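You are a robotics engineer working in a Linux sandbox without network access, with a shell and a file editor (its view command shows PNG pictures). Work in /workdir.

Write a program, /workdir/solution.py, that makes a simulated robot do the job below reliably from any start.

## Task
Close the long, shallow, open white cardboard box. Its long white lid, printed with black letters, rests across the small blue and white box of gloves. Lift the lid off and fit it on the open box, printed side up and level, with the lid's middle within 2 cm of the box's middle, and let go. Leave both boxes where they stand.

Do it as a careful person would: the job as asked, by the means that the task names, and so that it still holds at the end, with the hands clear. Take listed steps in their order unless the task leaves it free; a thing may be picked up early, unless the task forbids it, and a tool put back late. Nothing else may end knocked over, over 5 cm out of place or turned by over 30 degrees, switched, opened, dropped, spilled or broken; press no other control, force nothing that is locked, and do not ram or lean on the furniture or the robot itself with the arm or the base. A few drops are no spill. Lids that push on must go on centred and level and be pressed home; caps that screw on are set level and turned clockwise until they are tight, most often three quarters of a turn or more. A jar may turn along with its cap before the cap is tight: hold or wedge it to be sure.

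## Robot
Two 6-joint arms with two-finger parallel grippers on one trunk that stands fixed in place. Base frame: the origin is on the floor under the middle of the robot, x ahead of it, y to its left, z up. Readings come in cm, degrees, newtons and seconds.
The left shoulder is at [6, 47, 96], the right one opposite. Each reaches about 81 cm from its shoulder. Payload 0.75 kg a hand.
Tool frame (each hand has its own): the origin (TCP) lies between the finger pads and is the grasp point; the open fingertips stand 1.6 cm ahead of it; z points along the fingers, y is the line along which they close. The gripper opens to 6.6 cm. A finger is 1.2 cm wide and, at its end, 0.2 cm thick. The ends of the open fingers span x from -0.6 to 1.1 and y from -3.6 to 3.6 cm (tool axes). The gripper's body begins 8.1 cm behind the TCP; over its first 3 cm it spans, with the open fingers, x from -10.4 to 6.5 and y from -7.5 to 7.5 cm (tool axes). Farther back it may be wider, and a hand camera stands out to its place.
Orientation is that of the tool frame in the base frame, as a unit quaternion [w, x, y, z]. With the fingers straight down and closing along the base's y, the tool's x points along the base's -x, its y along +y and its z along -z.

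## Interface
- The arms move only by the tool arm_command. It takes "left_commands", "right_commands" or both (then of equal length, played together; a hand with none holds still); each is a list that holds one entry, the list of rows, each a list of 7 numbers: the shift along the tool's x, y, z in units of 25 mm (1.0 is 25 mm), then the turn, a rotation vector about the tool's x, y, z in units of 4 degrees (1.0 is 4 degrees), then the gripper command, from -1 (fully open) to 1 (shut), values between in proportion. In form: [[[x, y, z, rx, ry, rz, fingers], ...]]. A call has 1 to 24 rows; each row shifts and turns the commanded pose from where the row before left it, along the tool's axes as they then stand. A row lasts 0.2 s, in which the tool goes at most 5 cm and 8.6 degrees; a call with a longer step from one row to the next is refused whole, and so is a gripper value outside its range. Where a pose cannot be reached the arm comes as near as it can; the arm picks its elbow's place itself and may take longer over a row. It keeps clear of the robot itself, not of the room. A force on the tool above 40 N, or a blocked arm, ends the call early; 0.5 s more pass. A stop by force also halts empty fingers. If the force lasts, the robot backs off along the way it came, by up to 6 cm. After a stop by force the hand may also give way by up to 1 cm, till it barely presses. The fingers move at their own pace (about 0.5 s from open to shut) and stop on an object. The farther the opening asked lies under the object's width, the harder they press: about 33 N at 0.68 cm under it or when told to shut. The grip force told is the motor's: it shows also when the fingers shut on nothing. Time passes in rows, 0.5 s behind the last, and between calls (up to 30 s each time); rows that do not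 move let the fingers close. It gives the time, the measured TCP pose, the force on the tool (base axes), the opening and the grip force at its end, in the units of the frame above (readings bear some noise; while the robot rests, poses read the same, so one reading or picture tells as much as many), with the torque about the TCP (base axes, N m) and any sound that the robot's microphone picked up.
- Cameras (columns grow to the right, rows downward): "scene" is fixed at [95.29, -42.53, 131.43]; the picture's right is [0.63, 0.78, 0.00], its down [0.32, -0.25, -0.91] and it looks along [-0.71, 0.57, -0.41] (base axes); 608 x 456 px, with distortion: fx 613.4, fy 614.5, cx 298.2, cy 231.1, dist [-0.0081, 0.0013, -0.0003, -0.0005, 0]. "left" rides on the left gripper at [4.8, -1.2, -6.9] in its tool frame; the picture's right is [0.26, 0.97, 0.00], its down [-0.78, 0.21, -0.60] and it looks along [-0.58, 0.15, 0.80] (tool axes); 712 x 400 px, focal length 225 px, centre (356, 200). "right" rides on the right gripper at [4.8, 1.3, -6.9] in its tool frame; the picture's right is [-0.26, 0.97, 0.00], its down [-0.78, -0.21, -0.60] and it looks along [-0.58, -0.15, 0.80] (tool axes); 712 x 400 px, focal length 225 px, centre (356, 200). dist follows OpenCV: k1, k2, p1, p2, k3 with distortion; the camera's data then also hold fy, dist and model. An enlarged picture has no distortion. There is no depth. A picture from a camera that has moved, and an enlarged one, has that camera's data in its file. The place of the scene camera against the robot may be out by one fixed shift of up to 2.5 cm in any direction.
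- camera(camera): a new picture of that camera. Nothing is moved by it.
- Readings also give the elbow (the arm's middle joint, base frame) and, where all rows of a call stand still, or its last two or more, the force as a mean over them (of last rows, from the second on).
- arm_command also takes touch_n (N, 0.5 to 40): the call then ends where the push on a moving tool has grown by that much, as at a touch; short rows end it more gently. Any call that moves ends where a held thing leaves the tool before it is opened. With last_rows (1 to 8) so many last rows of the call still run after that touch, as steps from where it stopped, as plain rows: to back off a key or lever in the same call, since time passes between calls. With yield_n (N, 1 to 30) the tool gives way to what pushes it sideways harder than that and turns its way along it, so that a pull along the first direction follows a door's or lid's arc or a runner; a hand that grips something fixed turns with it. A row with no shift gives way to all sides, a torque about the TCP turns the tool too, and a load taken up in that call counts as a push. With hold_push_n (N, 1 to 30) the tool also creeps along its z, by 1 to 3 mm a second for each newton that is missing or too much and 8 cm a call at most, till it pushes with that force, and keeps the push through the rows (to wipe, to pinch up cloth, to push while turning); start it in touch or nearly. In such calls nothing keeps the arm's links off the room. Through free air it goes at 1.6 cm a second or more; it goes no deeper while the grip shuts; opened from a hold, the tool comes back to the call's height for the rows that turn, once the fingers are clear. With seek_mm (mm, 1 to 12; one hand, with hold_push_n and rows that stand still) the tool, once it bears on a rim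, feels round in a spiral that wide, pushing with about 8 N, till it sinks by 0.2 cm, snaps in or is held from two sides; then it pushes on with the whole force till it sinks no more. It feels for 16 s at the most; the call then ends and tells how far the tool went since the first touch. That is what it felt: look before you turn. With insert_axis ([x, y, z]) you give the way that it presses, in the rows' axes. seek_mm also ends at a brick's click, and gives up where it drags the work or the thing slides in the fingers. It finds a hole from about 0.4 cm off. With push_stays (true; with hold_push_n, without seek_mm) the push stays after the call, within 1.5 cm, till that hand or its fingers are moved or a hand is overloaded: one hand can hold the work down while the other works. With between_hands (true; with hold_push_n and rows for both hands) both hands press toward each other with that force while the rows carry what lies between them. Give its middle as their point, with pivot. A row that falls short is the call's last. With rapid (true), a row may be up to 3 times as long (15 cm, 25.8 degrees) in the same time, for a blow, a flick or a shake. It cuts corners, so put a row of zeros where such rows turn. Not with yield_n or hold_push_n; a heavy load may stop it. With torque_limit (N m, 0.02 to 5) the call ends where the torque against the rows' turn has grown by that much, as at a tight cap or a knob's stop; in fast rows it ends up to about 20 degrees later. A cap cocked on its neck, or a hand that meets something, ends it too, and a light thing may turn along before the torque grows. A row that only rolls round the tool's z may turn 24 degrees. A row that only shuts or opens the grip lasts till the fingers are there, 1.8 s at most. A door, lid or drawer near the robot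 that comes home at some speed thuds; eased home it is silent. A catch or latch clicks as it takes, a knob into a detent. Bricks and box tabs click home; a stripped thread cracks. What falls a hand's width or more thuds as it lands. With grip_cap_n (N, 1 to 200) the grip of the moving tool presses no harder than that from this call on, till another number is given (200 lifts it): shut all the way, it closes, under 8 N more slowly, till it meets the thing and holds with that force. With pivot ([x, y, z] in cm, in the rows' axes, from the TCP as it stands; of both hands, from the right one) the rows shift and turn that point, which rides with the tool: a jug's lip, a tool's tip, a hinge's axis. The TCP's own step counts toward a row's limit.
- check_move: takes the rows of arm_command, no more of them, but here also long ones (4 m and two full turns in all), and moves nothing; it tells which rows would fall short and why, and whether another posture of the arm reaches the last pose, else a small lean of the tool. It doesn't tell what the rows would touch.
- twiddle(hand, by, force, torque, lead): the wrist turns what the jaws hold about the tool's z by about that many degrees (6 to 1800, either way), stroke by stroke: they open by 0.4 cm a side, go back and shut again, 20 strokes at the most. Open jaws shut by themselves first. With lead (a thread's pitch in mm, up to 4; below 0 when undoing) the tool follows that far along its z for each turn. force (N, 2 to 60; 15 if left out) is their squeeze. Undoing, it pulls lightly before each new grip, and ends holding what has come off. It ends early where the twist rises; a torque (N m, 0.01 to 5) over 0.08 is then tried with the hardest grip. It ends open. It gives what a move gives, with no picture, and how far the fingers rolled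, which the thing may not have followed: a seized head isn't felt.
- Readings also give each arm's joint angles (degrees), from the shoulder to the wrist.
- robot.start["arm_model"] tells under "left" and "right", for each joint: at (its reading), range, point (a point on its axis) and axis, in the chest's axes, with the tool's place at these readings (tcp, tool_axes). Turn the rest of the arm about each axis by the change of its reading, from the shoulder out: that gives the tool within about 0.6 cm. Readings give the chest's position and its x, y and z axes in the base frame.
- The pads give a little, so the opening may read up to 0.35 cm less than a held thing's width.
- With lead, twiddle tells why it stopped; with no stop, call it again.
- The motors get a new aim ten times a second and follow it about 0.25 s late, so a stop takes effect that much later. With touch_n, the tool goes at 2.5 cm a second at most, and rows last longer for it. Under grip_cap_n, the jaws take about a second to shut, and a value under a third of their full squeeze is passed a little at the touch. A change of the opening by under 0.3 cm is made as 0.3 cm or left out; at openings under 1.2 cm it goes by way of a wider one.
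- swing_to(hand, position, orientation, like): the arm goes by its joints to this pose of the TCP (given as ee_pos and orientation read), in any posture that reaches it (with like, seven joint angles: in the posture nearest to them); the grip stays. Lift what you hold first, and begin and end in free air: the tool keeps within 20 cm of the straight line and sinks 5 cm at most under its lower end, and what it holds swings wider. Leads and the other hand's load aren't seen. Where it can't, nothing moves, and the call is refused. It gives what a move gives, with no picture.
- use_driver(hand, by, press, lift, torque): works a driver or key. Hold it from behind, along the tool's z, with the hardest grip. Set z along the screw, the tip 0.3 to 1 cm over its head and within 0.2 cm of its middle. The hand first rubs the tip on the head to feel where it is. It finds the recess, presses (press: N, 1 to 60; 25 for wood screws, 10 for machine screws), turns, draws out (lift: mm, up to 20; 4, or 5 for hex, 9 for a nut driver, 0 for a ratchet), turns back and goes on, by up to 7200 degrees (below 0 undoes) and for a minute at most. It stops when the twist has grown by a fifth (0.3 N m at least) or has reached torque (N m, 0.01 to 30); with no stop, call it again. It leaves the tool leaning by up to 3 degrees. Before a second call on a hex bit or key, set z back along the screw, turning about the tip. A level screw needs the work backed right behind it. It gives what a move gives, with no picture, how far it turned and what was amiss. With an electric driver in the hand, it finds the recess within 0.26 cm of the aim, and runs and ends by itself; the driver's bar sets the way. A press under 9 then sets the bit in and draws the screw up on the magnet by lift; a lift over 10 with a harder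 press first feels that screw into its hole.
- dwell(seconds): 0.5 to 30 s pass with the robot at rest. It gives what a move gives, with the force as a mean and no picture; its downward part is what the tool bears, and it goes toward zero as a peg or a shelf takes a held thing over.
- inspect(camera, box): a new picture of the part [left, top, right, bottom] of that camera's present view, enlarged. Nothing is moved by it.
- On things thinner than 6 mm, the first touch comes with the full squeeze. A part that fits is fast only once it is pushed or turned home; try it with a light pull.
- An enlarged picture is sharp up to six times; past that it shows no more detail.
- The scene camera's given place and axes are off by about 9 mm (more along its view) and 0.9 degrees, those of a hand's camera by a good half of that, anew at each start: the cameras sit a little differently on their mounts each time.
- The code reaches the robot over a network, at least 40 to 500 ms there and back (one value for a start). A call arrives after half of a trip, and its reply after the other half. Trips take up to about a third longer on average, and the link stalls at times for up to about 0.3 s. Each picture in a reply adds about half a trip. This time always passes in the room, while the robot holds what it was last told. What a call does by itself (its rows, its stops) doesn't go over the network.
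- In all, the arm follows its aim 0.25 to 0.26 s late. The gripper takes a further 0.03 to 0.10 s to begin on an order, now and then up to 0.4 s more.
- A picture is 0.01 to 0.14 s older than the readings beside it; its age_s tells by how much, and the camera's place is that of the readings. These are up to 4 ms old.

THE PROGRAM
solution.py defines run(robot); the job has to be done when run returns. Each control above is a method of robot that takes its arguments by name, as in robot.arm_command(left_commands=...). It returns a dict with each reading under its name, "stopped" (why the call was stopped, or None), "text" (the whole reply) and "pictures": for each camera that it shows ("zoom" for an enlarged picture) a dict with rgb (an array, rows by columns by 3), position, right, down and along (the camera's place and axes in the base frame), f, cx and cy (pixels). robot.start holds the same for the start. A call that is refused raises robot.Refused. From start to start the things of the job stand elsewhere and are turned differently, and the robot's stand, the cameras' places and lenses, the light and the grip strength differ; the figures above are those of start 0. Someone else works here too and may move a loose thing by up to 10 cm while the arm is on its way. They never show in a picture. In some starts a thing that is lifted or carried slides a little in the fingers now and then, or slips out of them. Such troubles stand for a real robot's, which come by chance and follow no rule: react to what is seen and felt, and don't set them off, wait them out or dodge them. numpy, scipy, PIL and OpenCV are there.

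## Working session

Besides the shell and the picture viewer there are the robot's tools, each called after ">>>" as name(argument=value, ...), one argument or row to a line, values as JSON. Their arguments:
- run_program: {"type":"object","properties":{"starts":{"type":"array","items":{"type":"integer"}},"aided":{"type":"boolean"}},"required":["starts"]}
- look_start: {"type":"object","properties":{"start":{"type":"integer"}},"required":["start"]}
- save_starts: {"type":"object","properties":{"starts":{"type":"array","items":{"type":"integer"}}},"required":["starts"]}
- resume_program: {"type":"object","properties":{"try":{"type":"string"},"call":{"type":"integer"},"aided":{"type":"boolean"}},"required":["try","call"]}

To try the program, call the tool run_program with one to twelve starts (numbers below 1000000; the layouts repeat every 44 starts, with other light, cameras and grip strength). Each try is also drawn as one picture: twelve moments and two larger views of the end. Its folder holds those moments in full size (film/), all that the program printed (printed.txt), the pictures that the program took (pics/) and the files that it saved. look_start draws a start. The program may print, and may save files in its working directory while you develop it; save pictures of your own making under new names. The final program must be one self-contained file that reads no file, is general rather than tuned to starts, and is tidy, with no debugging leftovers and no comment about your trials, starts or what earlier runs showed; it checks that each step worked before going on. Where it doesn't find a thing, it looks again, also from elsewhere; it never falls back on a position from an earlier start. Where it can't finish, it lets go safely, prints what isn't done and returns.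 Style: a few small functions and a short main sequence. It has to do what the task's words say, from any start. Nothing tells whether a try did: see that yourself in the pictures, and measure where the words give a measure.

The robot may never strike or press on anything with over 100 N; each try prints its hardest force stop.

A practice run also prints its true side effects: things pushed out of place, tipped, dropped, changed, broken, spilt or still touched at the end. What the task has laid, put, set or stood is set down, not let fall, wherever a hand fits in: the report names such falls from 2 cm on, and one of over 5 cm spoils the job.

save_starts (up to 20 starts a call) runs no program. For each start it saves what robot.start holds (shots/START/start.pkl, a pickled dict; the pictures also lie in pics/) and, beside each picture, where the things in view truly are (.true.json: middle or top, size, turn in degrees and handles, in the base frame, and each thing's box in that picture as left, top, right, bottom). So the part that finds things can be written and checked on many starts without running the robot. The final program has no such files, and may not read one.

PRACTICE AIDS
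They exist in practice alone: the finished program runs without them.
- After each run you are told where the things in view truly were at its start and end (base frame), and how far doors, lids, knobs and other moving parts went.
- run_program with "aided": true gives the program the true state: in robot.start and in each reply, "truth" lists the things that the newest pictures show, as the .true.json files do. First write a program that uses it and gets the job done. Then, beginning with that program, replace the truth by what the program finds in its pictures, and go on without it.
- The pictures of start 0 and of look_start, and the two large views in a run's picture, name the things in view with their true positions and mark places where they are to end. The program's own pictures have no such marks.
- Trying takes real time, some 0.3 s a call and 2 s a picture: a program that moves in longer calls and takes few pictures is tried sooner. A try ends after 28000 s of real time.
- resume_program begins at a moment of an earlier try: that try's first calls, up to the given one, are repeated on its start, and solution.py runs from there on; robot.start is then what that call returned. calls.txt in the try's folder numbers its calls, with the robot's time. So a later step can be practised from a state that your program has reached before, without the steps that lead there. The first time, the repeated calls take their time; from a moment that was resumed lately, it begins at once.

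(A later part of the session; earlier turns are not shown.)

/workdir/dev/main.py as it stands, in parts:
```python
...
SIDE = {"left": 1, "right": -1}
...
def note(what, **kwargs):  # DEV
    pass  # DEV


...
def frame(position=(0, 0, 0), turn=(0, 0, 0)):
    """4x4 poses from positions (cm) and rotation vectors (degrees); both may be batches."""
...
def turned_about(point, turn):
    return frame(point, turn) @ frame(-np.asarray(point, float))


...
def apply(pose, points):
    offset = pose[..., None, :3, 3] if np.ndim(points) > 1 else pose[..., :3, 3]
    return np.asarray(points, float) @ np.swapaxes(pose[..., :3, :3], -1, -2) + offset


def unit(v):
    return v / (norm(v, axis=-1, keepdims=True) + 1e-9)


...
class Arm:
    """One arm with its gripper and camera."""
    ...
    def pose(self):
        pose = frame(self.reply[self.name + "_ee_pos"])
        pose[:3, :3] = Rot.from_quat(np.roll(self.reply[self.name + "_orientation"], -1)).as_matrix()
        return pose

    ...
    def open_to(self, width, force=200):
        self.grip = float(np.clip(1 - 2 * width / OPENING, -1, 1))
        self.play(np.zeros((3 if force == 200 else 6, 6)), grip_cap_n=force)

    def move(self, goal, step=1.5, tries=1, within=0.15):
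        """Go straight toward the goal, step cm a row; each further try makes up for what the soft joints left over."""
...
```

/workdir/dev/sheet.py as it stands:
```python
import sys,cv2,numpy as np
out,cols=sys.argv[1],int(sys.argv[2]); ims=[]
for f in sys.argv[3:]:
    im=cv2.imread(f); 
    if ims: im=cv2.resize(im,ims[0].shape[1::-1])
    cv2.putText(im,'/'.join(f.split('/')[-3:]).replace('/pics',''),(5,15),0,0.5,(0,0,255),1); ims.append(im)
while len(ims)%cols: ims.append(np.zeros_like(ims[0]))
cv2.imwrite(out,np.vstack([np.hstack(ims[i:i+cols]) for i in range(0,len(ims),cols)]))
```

```bash
cd /workdir; for s in 0 1; do sed -n '/pinched/,$p' runs/010_start$s/log.txt | grep -v 'find \|see box'; done; sed -n '/swivelled/,$p' runs/010_start13/log.txt
```

```text
pinched 27.9 [37.15 -0.65 97.15] w 3.34 33.0 L[54.0 -5.0 98.5] y0 t2 z[96.1 100.8] B[44.8 19.5] y-170
lifted 36.5 [ 37.11  -0.68 101.08] w 3.33 32.6 L[53.4 -5.3 105.2] y-1 t11 z[100.1 110.2] B[44.8 19.5] y-170
  steer far [-3.51 -6.85 13.58] near [-2.71 -4.75  6.36]  -3.4 -11.6 -6.0 gap 10.00 w 3.33 L[42.9 13.6 104.9] y7 t13 z[98.9 110.9] B[44.8 19.5] y-170
  steer far [-0.33 -2.46  2.69] near [-0.21 -2.82  5.59]  0.6 4.6 1.1 gap 3.14 w 3.17 L[45.1 17.0 98.9] y11 t5 z[95.8 102.1] B[44.8 19.5] y-170
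  steer far [-1.09 -3.2   5.61] near [-1.09 -3.17  5.7 ]  -0.1 0.1 -1.2 gap 0.35 w 3.17 L[44.3 16.3 100.4] y10 t2 z[98.6 102.3] B[44.8 19.5] y-170
  steer far [-0.01 -0.14  4.39] near [-0.01 -0.03  4.35]  -0.2 -0.1 0.3 gap 0.22 w 3.17 L[44.8 19.5 99.2] y10 t0 z[97.5 100.8] B[44.8 19.5] y-170
  steer far [ 1.26 -0.53  2.24] near [ 1.34 -0.    4.57]  -0.8 3.7 7.6 gap 0.37 w 3.17 L[46.3 19.4 98.1] y9 t8 z[94.5 101.8] B[44.8 19.5] y-170
  steer far [ 1.22 -1.07 -0.25] near [ 1.45 -0.19  3.67]  -1.4 6.3 6.6 gap 0.32 w 3.17 L[46.5 19.0 96.5] y9 t9 z[92.2 100.7] B[44.8 19.5] y-170
  steer far [ 1.1   0.62 -0.25] near [1.29 0.05 3.39]  0.9 5.8 6.8 gap 0.23 w 3.17 L[46.1 20.0 96.3] y11 t9 z[92.1 100.5] B[44.7 19.9] y-169
  steer far [ 0.75  0.59 -2.65] near [ 1.16 -0.21  2.71]  1.3 8.6 -0.2 gap 0.56 w 3.17 L[46.0 20.0 94.8] y11 t9 z[90.4 99.2] B[44.7 19.8] y-169
loosened 58.6 [28.35 20.89 96.9 ] w 4.58 0.4 L[45.9 20.0 94.2] y12 t8 z[90.0 98.4] B[44.7 19.8] y-169
regripped 63.5 [28.68 21.05 95.52] w 3.68 8.0 L[46.1 20.1 93.8] y11 t7 z[90.0 97.5] B[44.7 19.7] y-169
  steer far [ 1.15  1.18 -3.97] near [1.38 0.63 0.08]  0.9 6.5 17.5 gap 0.00 w 3.68 L[46.1 20.1 93.8] y11 t7 z[90.0 97.5] B[44.7 19.7] y-169
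  steer far [-1.    1.52 -4.21] near [-0.7   0.67  0.33]  1.4 7.3 18.7 gap 0.00 w 3.66 L[44.2 19.8 93.9] y11 t7 z[90.2 97.7] B[44.0 19.7] y-169
  steer far [-0.7   0.59 -2.92] near [-0.44 -0.06  1.34]  1.0 6.8 0.3 gap 3.53 w 3.66 L[44.4 19.8 94.0] y11 t7 z[90.2 97.7] B[44.0 19.7] y-169
opened 71.6 [26.99 20.65 95.65] w 4.37 0.3 L[44.3 19.7 93.8] y11 t6 z[90.2 97.4] B[44.0 19.7] y-169
withdrawn 73.3 [24.25 20.25 95.75] w 4.37 0.5 L[41.6 19.5 93.8] y12 t6 z[90.2 97.5] B[41.4 19.3] y-168
pinched 32.7 [ 32.16 -10.64  97.8 ] w 3.35 23.8 L[49.0 -12.0 98.3] y0 t0 z[96.6 99.9] B[45.3 19.5] y13
lifted 41.6 [ 32.05 -10.64 100.79] w 3.28 23.8 L[48.6 -12.1 103.3] y0 t7 z[99.5 107.2] B[45.3 19.5] y13
  steer far [-2.82 -7.88 11.37] near [-2.1  -3.47  5.74]  -7.2 -9.0 0.0 gap 8.16 w 3.25 L[43.9 13.6 103.3] y6 t9 z[98.8 107.8] B[45.3 19.5] y13
  steer far [-0.66 -2.55  5.76] near [-0.66 -3.    5.67]  0.7 -0.1 0.4 gap 0.63 w 3.25 L[45.3 16.8 100.5] y14 t0 z[98.8 102.2] B[45.3 19.5] y13
  steer far [ 0.12 -0.42  4.21] near [ 0.13 -0.03  4.54]  -0.6 0.5 -0.2 gap 0.56 w 3.25 L[45.5 19.5 99.1] y13 t1 z[97.3 101.0] B[45.3 19.5] y13
  steer far [ 1.31 -0.56  2.39] near [ 1.37 -0.05  4.45]  -0.8 3.3 7.4 gap 0.48 w 3.25 L[46.9 19.5 98.2] y12 t8 z[94.7 101.7] B[45.3 19.5] y13
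  steer far [ 1.21 -0.85 -0.25] near [ 1.44 -0.18  3.71]  -1.1 6.4 6.5 gap 0.36 w 3.25 L[46.9 19.3 96.5] y12 t9 z[92.2 100.8] B[45.3 19.5] y13
  steer far [ 1.   -0.27 -0.75] near [1.25 0.06 3.51]  -0.5 6.8 6.6 gap 0.88 w 3.22 L[46.7 19.6 96.1] y13 t9 z[91.7 100.6] B[45.3 19.5] y13
  steer far [ 1.02 -0.32 -0.12] near [ 1.15 -0.05  2.9 ]  -0.4 4.8 1.0 gap 2.57 w 3.33 L[46.5 19.7 96.2] y13 t5 z[92.9 99.4] B[45.2 19.5] y13
end [ 1.35 -0.24  4.7 ] ypr -0.4 4.8 0.8 L[46.5 19.7 96.2] y13 t5 z[93.0 99.4] B[45.2 19.5] y13
swivelled 43.0 [33.38  1.32 97.89] w 3.36 33.0 L[49.1 -5.5 98.5] y-21 t2 z[96.3 100.7] B[50.0 17.5] y-21
10 find lid m0.94 [48.87 -5.27 98.51] ypr -17.0 -2.4 -0.8
11 find lid m0.96 [48.89 -5.28 98.52] ypr -17.0 -2.4 -1.0
plan left ((0, 15, 1), 0) [47.71 -4.32 98.83] ypr -17.0 -0.0 -0.0 [48.24 18.83 92.3 ] ypr -17.4 -0.0 -0.0
12 fingers m0.93 [-0.18 -0.04  0.01] ypr -0.1 -0.0 -0.2
13 find lid m0.58 [ 50.3   -7.08 102.41] ypr -23.1 -3.5 -1.9
```

```bash
cd /workdir; tail -22 runs/010_start0/calls.txt | cut -c1-100; cat > /tmp/probe.py <<'E'
def run(robot):
    note("start", robot=robot)
    for cam in ("left", "right", "scene"):
        r = robot.camera(camera=cam); cv2.imwrite(cam + ".png", r["pictures"][cam]["rgb"][:, :, ::-1])
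    print([t for t in r.get("truth", []) if t['name'].startswith('chart')])
E
cat dev/main.py dev/hooks.py /tmp/probe.py > solution.py
```

```text
57 52.4 s inspect
58 53.6 s arm_command
59 54.4 s arm_command
60 54.4 s inspect
61 56.1 s arm_command
62 56.8 s arm_command
63 56.9 s inspect
64 58.6 s arm_command
65 60.4 s arm_command
66 61.1 s arm_command
67 63.5 s arm_command
68 63.5 s inspect
69 65.9 s arm_command
70 66.6 s arm_command
71 66.7 s inspect
72 68.4 s arm_command
73 69.2 s arm_command
74 69.2 s inspect
75 71.6 s arm_command
76 73.3 s arm_command
77 75.4 s arm_command
78 75.5 s inspect
```

>>> resume_program(
  try="010_start0",
  call=76,
  aided=true,
)

```text
start 0: the program ran to its end; ended at 74 s after 3 calls; force stops 0; side effects: shelf cover lid is still touched; picture: runs/011_start0/film.png
truly, at the start (base frame, cm): chart paper box lid middle [54.0, -5.1, 98.2], turned 0.0 degrees; chart paper box middle [44.8, 19.5, 91.6], turned -170.0 degrees; box of nitrile gloves middle [54.0, -5.1, 93.3], turned -90.0 degrees; steel bath lid middle [56.5, 56.0, 120.7], turned -90.0 degrees
truly, at the end (base frame, cm): chart paper box lid middle [41.6, 19.5, 93.8], turned 12.0 degrees; chart paper box middle [41.4, 19.3, 91.6], turned -168.0 degrees; box of nitrile gloves middle [54.0, -5.1, 93.3], turned -90.0 degrees
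truly, parts that move: centrifuge lid turns from 0 (shut) to 100 (open) degrees: -0 at the start, -0 to -0 on the way, -0 at the end; centrifuge speed knob turns from 0 (shut) to 270 (open) degrees: 0 at the start, 0 to 0 on the way, 0 at the end
[{'name': 'chart paper box lid', 'centre': [41.6, 19.5, 93.8], 'size': [35.8, 13.0, 3.3], 'yaw': 12.0, 'tilt': 6, 'foot_top_z': [90.2, 97.5]}, {'name': 'chart paper box', 'centre': [41.4, 19.3, 91.6], 'size': [35.0, 12.2, 3.2], 'yaw': -168.0, 'tilt': 0, 'foot_top_z': [90.0, 93.2]}]
```

```bash
cd /workdir; python3 dev/sheet.py /tmp/a.png 2 runs/011_start0/{left,right,scene}.png runs/010_start13/d13*.jpg
```

```text
(no output)
```

View /tmp/a.png

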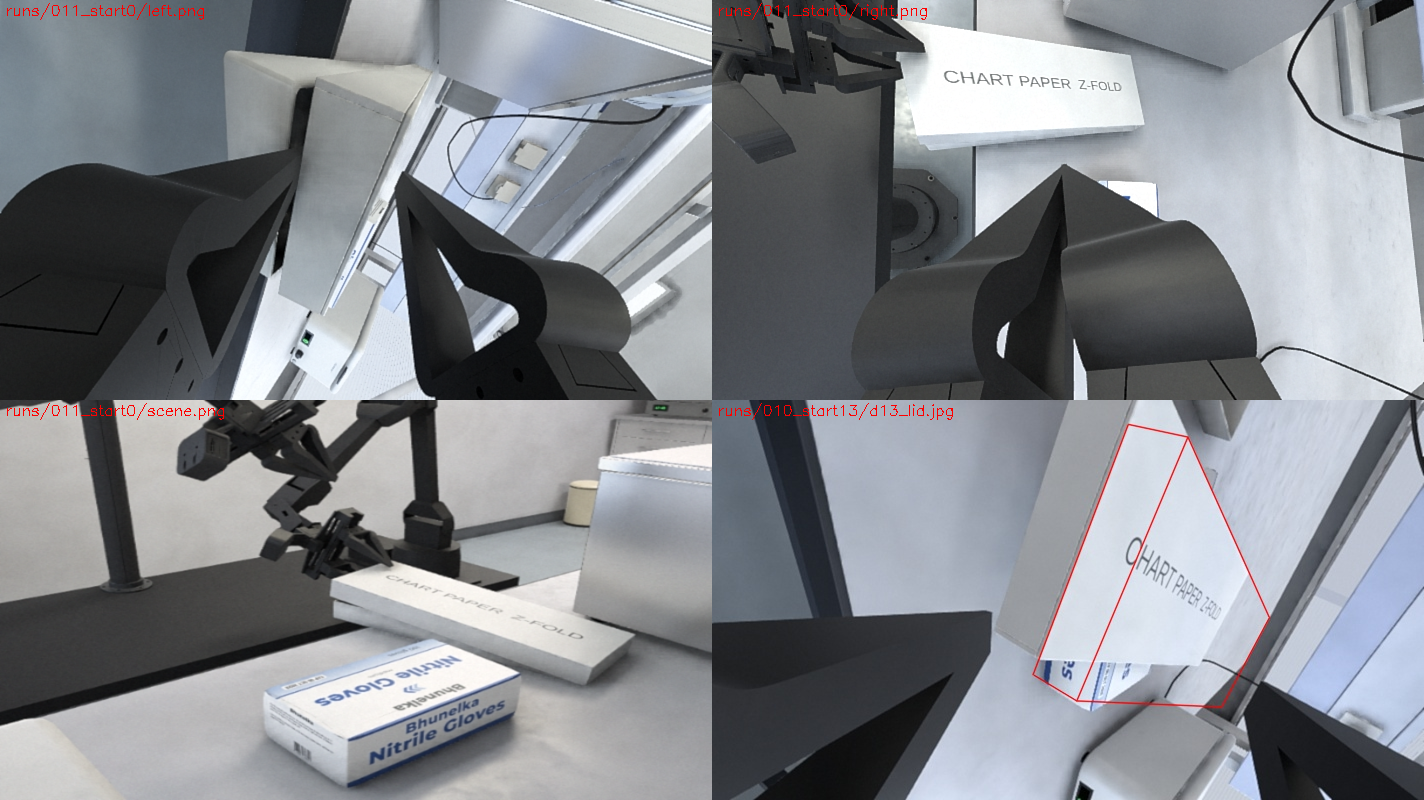

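```bash
cd /workdir; cat > dev/shim.py <<'E'
def shim(robot):
    start = dict(robot.start); start["pictures"] = {c: robot.camera(camera=c)["pictures"][c] for c in SIDE}
    class R:
        def __getattr__(self, k): return getattr(robot, k)
    r = R(); r.start = start; note("start", robot=r)
    return {n: Arm(r, n) for n in SIDE}
E
cat > /tmp/probe.py <<'E'
def run(robot):
    arms = shim(robot); arm = arms['left']; arm.grip = 1
    back = -apply(frame(turn=[0,0,11]), [1,0,0])
    def tip(): return arm.pose[:3,3] - arm.pose[:3,1]*np.sign(arm.pose[2,1])*arm.width/2
    def st(tag):
        note("state", tag=tag + f" T{np.degrees(np.arcsin(-arm.pose[2,2])):.0f} tip {tip()}", arm=arm)
    st('start')
    for w in (4.5, 5.5, 6.6): arm.open_to(w); st('open')
    axis = unit(np.cross([0, 0, 1], arm.pose[:3, 2]))
    p0, t0 = arm.pose, tip()
    for i in range(1, 11):
        arm.move(frame(0.5*i*back) @ turned_about(t0, min(4*i, 36) * axis) @ p0, step=1, tries=2); st(f'step{i}')
    print(open('log.txt').read())
E
cat dev/main.py dev/hooks.py dev/shim.py /tmp/probe.py > solution.py
```

```text
(no output)
```

>>> resume_program(
  try="010_start0",
  call=62,
  aided=true,
)

```text
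start 0: the program ran to its end; ended at 73 s after 18 calls; force stops 0; side effects: shelf cover is still touched; shelf cover lid is still touched; picture: runs/012_start0/film.png
truly, at the start (base frame, cm): chart paper box lid middle [54.0, -5.1, 98.2], turned 0.0 degrees; chart paper box middle [44.8, 19.5, 91.6], turned -170.0 degrees; box of nitrile gloves middle [54.0, -5.1, 93.3], turned -90.0 degrees; steel bath lid middle [56.5, 56.0, 120.7], turned -90.0 degrees
truly, at the end (base frame, cm): chart paper box lid middle [41.8, 20.2, 94.1], turned 13.0 degrees; chart paper box middle [41.5, 20.0, 92.1], turned -167.0 degrees; box of nitrile gloves middle [54.0, -5.1, 93.3], turned -90.0 degrees
truly, parts that move: centrifuge lid turns from 0 (shut) to 100 (open) degrees: -0 at the start, -0 to -0 on the way, -0 at the end; centrifuge speed knob turns from 0 (shut) to 270 (open) degrees: 0 at the start, 0 to 0 on the way, 0 at the end
L[46.0 20.0 94.8] y11 t9 z[90.4 99.2] B[44.7 19.8] y-169
start T14 tip [27.93 20.88 95.4 ] 56.8 [28.34 20.86 96.93] w 3.17 33.0 L[46.0 20.0 94.8] y11 t9 z[90.4 99.2] B[44.7 19.8] y-169
open T14 tip [27.75 20.93 94.75] 58.3 [28.34 20.9  96.9 ] w 4.46 0.4 L[45.9 20.0 94.2] y11 t8 z[90.0 98.4] B[44.7 19.8] y-169
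open T14 tip [27.61 20.95 94.23] 59.7 [28.33 20.92 96.87] w 5.47 0.1 L[45.8 20.0 94.0] y11 t7 z[90.1 97.9] B[44.7 19.8] y-169
open T14 tip [27.51 20.99 93.68] 61.0 [28.38 20.95 96.85] w 6.58 0.2 L[45.8 20.0 93.7] y11 t6 z[90.1 97.4] B[44.7 19.8] y-169
step1 T19 tip [26.95 21.14 93.51] 62.7 [28.05 21.13 96.6 ] w 6.56 0.2 L[45.3 19.9 93.6] y10 t6 z[90.1 97.2] B[44.3 19.6] y-170
step2 T23 tip [26.55 20.81 93.66] 64.4 [27.85 20.91 96.68] w 6.58 0.3 L[44.9 19.7 93.7] y11 t6 z[90.1 97.3] B[44.1 19.6] y-170
step3 T26 tip [26.08 20.66 93.69] 65.3 [27.55 20.79 96.63] w 6.58 0.6 L[44.5 19.7 93.8] y11 t6 z[90.2 97.4] B[44.1 19.6] y-170
step4 T30 tip [25.5  20.73 93.66] 66.5 [27.17 20.92 96.49] w 6.58 0.1 L[44.1 19.7 93.8] y11 t6 z[90.2 97.3] B[43.9 19.6] y-169
step5 T35 tip [25.08 20.5  93.71] 67.6 [26.94 20.77 96.41] w 6.58 0.0 L[43.9 19.7 93.7] y11 t6 z[90.2 97.2] B[43.8 19.6] y-169
step6 T38 tip [24.59 20.36 93.78] 68.6 [26.6  20.66 96.34] w 6.54 0.0 L[43.6 19.7 93.7] y11 t6 z[90.2 97.2] B[43.4 19.6] y-169
step7 T42 tip [24.17 20.34 93.72] 69.7 [26.36 20.69 96.12] w 6.54 0.1 L[43.2 19.7 94.0] y10 t5 z[90.9 97.1] B[43.0 19.6] y-170
step8 T47 tip [23.52 20.23 93.65] 70.8 [25.87 20.62 95.89] w 6.54 0.0 L[42.6 19.8 94.3] y11 t3 z[91.7 96.9] B[42.4 19.6] y-169
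step9 T50 tip [23.11 20.18 93.62] 71.8 [25.6  20.61 95.69] w 6.54 0.1 L[42.2 19.8 94.4] y11 t2 z[92.1 96.8] B[42.0 19.6] y-169
step10 T51 tip [22.6  19.9  93.77] 73.3 [25.09 20.35 95.84] w 6.54 0.1 L[41.8 20.2 94.1] y13 t3 z[91.4 96.8] B[41.5 20.0] y-167
```

```bash
cd /workdir; cat > /tmp/probe.py <<'E'
def run(robot):
    arms = shim(robot); arm = arms['left']; arm.grip = 1
    back = -apply(frame(turn=[0,0,11]), [1,0,0])
    def tip(): return arm.pose[:3,3] - arm.pose[:3,1]*np.sign(arm.pose[2,1])*arm.width/2
    def st(tag):
        note("state", tag=tag + f" T{np.degrees(np.arcsin(-arm.pose[2,2])):.0f} tip {tip()}", arm=arm)
    st('start')
    arm.open_to(4.5); arm.move(frame([0,0,1.3])@arm.pose, tries=2); arm.open_to(6.6); st('open')
    axis = unit(np.cross([0, 0, 1], arm.pose[:3, 2]))
    p0, t0 = arm.pose, tip()
    for i,(d,a) in enumerate([(0.7,0),(1.4,0),(2.1,0),(2.1,12),(2.8,12),(2.8,22),(3.5,22),(3.5,32),(4.2,32),(4.9,32)]):
        arm.move(frame(d*back) @ turned_about(t0, a * axis) @ p0, step=1, tries=2); st(f'd{d}')
        if i in (2,6): cv2.imwrite(f'p{i}.png', robot.inspect(camera='left',box=[180,40,500,260])['pictures']['zoom']['rgb'][:,:,::-1])
    print(open('log.txt').read())
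E
cat dev/main.py dev/hooks.py dev/shim.py /tmp/probe.py > solution.py
```

```text
(no output)
```

>>> resume_program(
  try="010_start0",
  call=62,
  aided=true,
)

```text
start 0: the program ran to its end; ended at 78 s after 27 calls; force stops 0; side effects: none; picture: runs/013_start0/film.png
truly, at the start (base frame, cm): chart paper box lid middle [54.0, -5.1, 98.2], turned 0.0 degrees; chart paper box middle [44.8, 19.5, 91.6], turned -170.0 degrees; box of nitrile gloves middle [54.0, -5.1, 93.3], turned -90.0 degrees; steel bath lid middle [56.5, 56.0, 120.7], turned -90.0 degrees
truly, at the end (base frame, cm): chart paper box lid middle [43.5, 19.8, 93.4], turned 11.0 degrees; chart paper box middle [42.7, 19.7, 91.6], turned -169.0 degrees; box of nitrile gloves middle [54.0, -5.1, 93.3], turned -90.0 degrees
L[46.0 20.0 94.8] y11 t9 z[90.4 99.2] B[44.7 19.8] y-169
start T14 tip [27.93 20.88 95.4 ] 56.8 [28.34 20.86 96.93] w 3.17 33.0 L[46.0 20.0 94.8] y11 t9 z[90.4 99.2] B[44.7 19.8] y-169
open T14 tip [27.47 21.13 95.1 ] 61.2 [28.34 21.09 98.27] w 6.58 0.2 L[45.7 20.1 94.5] y11 t9 z[90.1 98.8] B[44.7 19.8] y-169
d0.7 T15 tip [26.9  21.05 95.12] 61.9 [27.78 21.   98.29] w 6.58 0.7 L[45.2 20.0 94.5] y11 t9 z[90.1 98.9] B[44.7 19.8] y-169
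d1.4 T14 tip [26.08 20.84 95.42] 63.5 [26.93 20.84 98.6 ] w 6.58 0.5 L[44.3 19.9 94.7] y11 t9 z[90.2 99.2] B[44.0 19.7] y-169
d2.1 T15 tip [25.43 20.66 95.17] 65.0 [26.3  20.63 98.34] w 6.58 0.2 L[43.6 19.8 94.5] y12 t9 z[90.2 98.9] B[43.3 19.6] y-168
d2.1 T27 tip [25.33 20.78 95.03] 67.8 [26.82 20.92 97.96] w 6.58 0.1 L[43.7 19.8 94.5] y11 t9 z[90.1 98.8] B[43.2 19.7] y-169
d2.8 T27 tip [24.64 20.57 95.16] 69.2 [26.13 20.72 98.09] w 6.58 0.5 L[43.1 19.7 94.5] y12 t9 z[90.2 98.9] B[42.7 19.6] y-168
d2.8 T36 tip [24.75 20.54 95.12] 71.5 [26.7  20.83 97.76] w 6.58 0.1 L[43.3 19.8 94.4] y11 t9 z[90.1 98.8] B[42.7 19.6] y-168
d3.5 T37 tip [24.03 20.4  95.33] 73.0 [25.97 20.71 97.97] w 6.58 0.5 L[43.1 19.7 94.4] y11 t9 z[90.1 98.7] B[42.7 19.6] y-168
d3.5 T47 tip [24.06 20.48 95.04] 75.5 [26.43 20.87 97.29] w 6.58 0.4 L[43.5 19.8 94.1] y11 t7 z[90.1 98.0] B[42.7 19.7] y-169
d4.2 T47 tip [23.44 20.03 95.33] 77.0 [25.8  20.46 97.58] w 6.58 0.1 L[43.5 19.8 93.4] y11 t5 z[90.2 96.6] B[42.7 19.7] y-169
d4.9 T46 tip [22.63 20.29 95.17] 78.5 [24.99 20.69 97.43] w 6.58 0.0 L[43.5 19.8 93.4] y11 t5 z[90.2 96.6] B[42.7 19.7] y-169
```

```bash
cd /workdir; cat > /tmp/probe.py <<'E'
def run(robot):
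    arms = shim(robot); arm = arms['left']; arm.grip = 1
    back = -apply(frame(turn=[0,0,11]), [1,0,0])
    def tip(): return arm.pose[:3,3] - arm.pose[:3,1]*np.sign(arm.pose[2,1])*arm.width/2
    def st(tag):
        note("state", tag=tag + f" T{np.degrees(np.arcsin(-arm.pose[2,2])):.0f} tip {tip()}", arm=arm)
    st('start')
    arm.open_to(4.5); arm.move(frame([0,0,.55])@arm.pose, tries=2); arm.open_to(6.6); st('open')
    axis = unit(np.cross([0, 0, 1], arm.pose[:3, 2]))
    p0, t0 = arm.pose, tip()
    arm.move(frame(1.0*back) @ turned_about(t0, 13 * axis) @ p0, step=1, tries=2); st('tilted')
    arm.move(frame(4.4*back) @ turned_about(t0, 33 * axis) @ p0, step=0.8); st('out')
    print(open('log.txt').read())
E
cat dev/main.py dev/hooks.py dev/shim.py /tmp/probe.py > solution.py
```

```text
(no output)
```

>>> resume_program(
  try="010_start0",
  call=62,
  aided=true,
)

```text
start 0: the program ran to its end; ended at 67 s after 9 calls; force stops 0; side effects: none; picture: runs/014_start0/film.png
truly, at the start (base frame, cm): chart paper box lid middle [54.0, -5.1, 98.2], turned 0.0 degrees; chart paper box middle [44.8, 19.5, 91.6], turned -170.0 degrees; box of nitrile gloves middle [54.0, -5.1, 93.3], turned -90.0 degrees; steel bath lid middle [56.5, 56.0, 120.7], turned -90.0 degrees
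truly, at the end (base frame, cm): chart paper box lid middle [44.3, 20.0, 93.4], turned 11.0 degrees; chart paper box middle [44.1, 19.9, 91.6], turned -169.0 degrees; box of nitrile gloves middle [54.0, -5.1, 93.3], turned -90.0 degrees
L[46.0 20.0 94.8] y11 t9 z[90.4 99.2] B[44.7 19.8] y-169
start T14 tip [27.93 20.88 95.4 ] 56.8 [28.34 20.86 96.93] w 3.17 33.0 L[46.0 20.0 94.8] y11 t9 z[90.4 99.2] B[44.7 19.8] y-169
open T15 tip [27.45 21.1  94.23] 61.2 [28.33 21.04 97.4 ] w 6.58 0.0 L[45.7 20.1 94.0] y11 t7 z[90.1 97.9] B[44.7 19.8] y-169
tilted T28 tip [26.42 20.95 94.27] 63.9 [27.98 21.09 97.16] w 6.58 0.8 L[44.8 20.0 94.1] y11 t7 z[90.2 98.0] B[44.6 19.9] y-169
out T47 tip [23.09 20.26 94.17] 67.0 [25.49 20.65 96.39] w 6.58 0.0 L[44.3 20.0 93.4] y11 t5 z[90.2 96.6] B[44.1 19.9] y-169
```

```bash
cd /workdir; tail -2 runs/014_start0/calls.txt; cat > /tmp/probe.py <<'E'
def run(robot):
    arms = shim(robot); arm = arms['left']; arm.grip = -1
    back = -apply(frame(turn=[0,0,11]), [1,0,0])
    def tip(): return apply(arm.pose,[0,0,1.6])
    def st(tag):
        note("state", tag=tag + f" T{np.degrees(np.arcsin(-arm.pose[2,2])):.0f} tip {tip()} F{arm.reply['left_contact_force']}", arm=arm)
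    st('start')
    axis = unit(np.cross([0, 0, 1], arm.pose[:3, 2]))
    arm.move(frame([0,0,5])@arm.pose); arm.open_to(0)
    p0 = turned_about(tip(), 12*axis) @ arm.pose; t0 = tip()
    spot = np.array([26.3,20.6,97.0]) - 10*back + [0,0,-0.9]
    for dz in (2,0.8,0.2,-0.4):
        arm.move(frame(spot+[0,0,dz]-t0) @ p0, step=1, tries=2); st(f'dz{dz}')
    for i in range(3):
        arm.move(frame(0.5*back) @ arm.pose, step=0.5); st('drag')
    arm.move(frame([0,0,5])@arm.pose); st('up')
    print(open('log.txt').read())
E
cat dev/main.py dev/hooks.py dev/shim.py /tmp/probe.py > solution.py
```

```text
70 63.9 s arm_command
71 67.0 s arm_command
```

>>> resume_program(
  try="014_start0",
  call=71,
  aided=true,
)

```text
start 0: the program ran to its end; ended at 81 s after 14 calls; force stops 0; side effects: none; picture: runs/015_start0/film.png
truly, at the start (base frame, cm): chart paper box lid middle [54.0, -5.1, 98.2], turned 0.0 degrees; chart paper box middle [44.8, 19.5, 91.6], turned -170.0 degrees; box of nitrile gloves middle [54.0, -5.1, 93.3], turned -90.0 degrees; steel bath lid middle [56.5, 56.0, 120.7], turned -90.0 degrees
truly, at the end (base frame, cm): chart paper box lid middle [43.7, 20.1, 93.4], turned 11.0 degrees; chart paper box middle [43.5, 20.0, 91.6], turned -169.0 degrees; box of nitrile gloves middle [54.0, -5.1, 93.3], turned -90.0 degrees; steel bath lid middle [56.5, 56.0, 120.7], turned -90.0 degrees
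L[44.3 20.0 93.4] y11 t5 z[90.2 96.6] B[44.1 19.9] y-169
start T47 tip [26.51 20.97 95.23] F[-2.6, 1.5, -7.9] 67.0 [25.47 20.66 96.41] w 6.58 0.2 L[44.3 20.0 93.4] y11 t5 z[90.2 96.6] B[44.1 19.9] y-169
dz2 T60 tip [36.15 22.41 98.16] F[-9.2, 10.4, -4.6] 73.5 [35.39 22.2  99.55] w 0.0 25.0 L[44.3 20.0 93.4] y11 t5 z[90.2 96.6] B[44.1 19.9] y-169
dz0.8 T60 tip [36.08 22.48 96.86] F[2.0, -3.1, 5.9] 75.2 [35.31 22.26 98.24] w 0.0 25.3 L[44.3 20.0 93.4] y11 t5 z[90.2 96.6] B[44.1 19.9] y-169
dz0.2 T60 tip [36.05 22.41 96.32] F[1.5, -2.9, 6.1] 76.0 [35.28 22.19 97.71] w 0.0 24.8 L[44.3 20.0 93.4] y11 t5 z[90.2 96.6] B[44.1 19.9] y-169
dz-0.4 T60 tip [36.06 22.52 95.6 ] F[1.7, -3.6, 7.5] 76.7 [35.29 22.31 96.99] w 0.0 25.4 L[44.3 20.0 93.4] y11 t5 z[90.2 96.6] B[44.1 19.9] y-169
drag T60 tip [35.79 22.43 95.39] F[5.3, -4.5, 3.8] 77.7 [35.02 22.22 96.78] w 0.0 25.4 L[44.3 20.0 93.4] y11 t5 z[90.2 96.6] B[44.1 19.9] y-169
drag T60 tip [35.37 22.33 95.26] F[6.5, -6.2, 2.3] 78.4 [34.61 22.11 96.65] w 0.0 25.1 L[44.3 20.0 93.4] y11 t5 z[90.2 96.6] B[44.0 19.9] y-169
drag T60 tip [35.11 22.26 95.21] F[10.6, -9.8, 2.4] 79.3 [34.34 22.03 96.59] w 0.0 24.8 L[44.1 20.0 93.4] y11 t5 z[90.2 96.5] B[43.8 19.8] y-169
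up T61 tip [34.69 22.51 99.04] F[-0.1, 1.9, -10.3] 80.7 [ 33.95  22.26 100.43] w 0.0 24.9 L[43.7 20.1 93.4] y11 t5 z[90.2 96.6] B[43.5 20.0] y-169
```

```bash
cd /workdir; cat > /tmp/probe.py <<'E'
def run(robot):
    arms = shim(robot); arm = arms['left']; arm.grip = -1
    fwd = apply(frame(turn=[0,0,11]), [1,0,0]); up = np.array([0,0,1.])
    s = np.sign(arm.pose[2,1])
    def low(p=None): return apply(arm.pose if p is None else p,[0.25,-s*3.3,1.6])
    def top(p=None): return apply(arm.pose if p is None else p,[0.25,s*3.3,1.6])
    def st(tag):
        note("state", tag=tag + f" T{np.degrees(np.arcsin(-arm.pose[2,2])):.0f} low {low()} top {top()}", arm=arm)
    st('start')
    axis = unit(np.cross([0, 0, 1], arm.pose[:3, 2]))
    p0 = turned_about(low(), 4.5*axis) @ arm.pose
    p0 = frame(np.array([26.35,20.9,91.3]) - low(p0)) @ p0
    arm.move(frame(-1.5*fwd+0.7*up) @ p0, step=1, tries=2); st('behind')
    arm.move(frame(0.2*fwd+0.7*up) @ p0, step=0.5, tries=2); st('touch')
    p1 = frame(0.2*fwd-0.4*up) @ p0
    arm.move(p1, step=0.5); st('press')
    for i in range(3):
        arm.move(frame(0.1*fwd) @ turned_about(top(), -4*axis) @ arm.pose, step=0.5); st('rock')
    arm.move(frame(-3*fwd+2*up)@arm.pose); st('away')
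    print(open('log.txt').read())
E
cat dev/main.py dev/hooks.py dev/shim.py /tmp/probe.py > solution.py
```

```text
(no output)
```

>>> resume_program(
  try="014_start0",
  call=71,
  aided=true,
)

```text
start 0: the program ran to its end; ended at 77 s after 11 calls; force stops 0; side effects: none; picture: runs/016_start0/film.png
truly, at the start (base frame, cm): chart paper box lid middle [54.0, -5.1, 98.2], turned 0.0 degrees; chart paper box middle [44.8, 19.5, 91.6], turned -170.0 degrees; box of nitrile gloves middle [54.0, -5.1, 93.3], turned -90.0 degrees; steel bath lid middle [56.5, 56.0, 120.7], turned -90.0 degrees
truly, at the end (base frame, cm): chart paper box lid middle [45.9, 20.2, 91.9], turned 11.0 degrees; chart paper box middle [45.8, 20.1, 91.6], turned -169.0 degrees; box of nitrile gloves middle [54.0, -5.1, 93.3], turned -90.0 degrees
L[44.3 20.0 93.4] y11 t5 z[90.2 96.6] B[44.1 19.9] y-169
start T47 low [24.05 20.82 93.02] top [28.86 21.61 97.48] 67.0 [25.47 20.66 96.41] w 6.58 0.2 L[44.3 20.0 93.4] y11 t5 z[90.2 96.6] B[44.1 19.9] y-169
behind T52 low [24.86 20.48 92.4 ] top [29.99 21.41 96.44] 69.0 [26.53 20.44 95.67] w 6.58 0.1 L[44.3 20.0 93.4] y11 t5 z[90.2 96.6] B[44.1 19.9] y-169
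touch T52 low [26.65 20.93 91.98] top [31.77 21.84 96.05] 71.1 [28.32 20.85 95.26] w 6.58 0.2 L[45.2 20.1 93.4] y11 t5 z[90.2 96.6] B[44.9 20.0] y-169
press T52 low [26.78 20.5  91.37] top [31.88 21.45 95.45] 72.3 [28.43 20.47 94.66] w 6.58 0.1 L[45.2 20.1 93.4] y11 t5 z[90.2 96.6] B[44.9 20.0] y-169
rock T48 low [27.1  20.46 90.98] top [31.95 21.3  95.38] 73.6 [28.55 20.36 94.36] w 6.59 0.9 L[45.4 20.1 93.4] y11 t5 z[90.2 96.6] B[45.1 20.0] y-169
rock T44 low [27.52 20.58 90.68] top [32.05 21.34 95.42] 75.0 [28.73 20.42 94.15] w 6.59 1.5 L[45.7 20.2 93.4] y11 t5 z[90.2 96.6] B[45.5 20.0] y-169
rock T40 low [27.93 20.75 90.27] top [32.13 21.4  95.32] 76.3 [28.9  20.51 93.81] w 6.58 0.6 L[45.9 20.2 92.3] y11 t1 z[90.2 94.4] B[45.8 20.1] y-169
away T39 low [25.07 20.9  91.13] top [29.27 21.35 96.19] 77.4 [26.04 20.52 94.65] w 6.58 0.0 L[45.9 20.2 91.9] y11 t0 z[90.2 93.5] B[45.8 20.1] y-169
```

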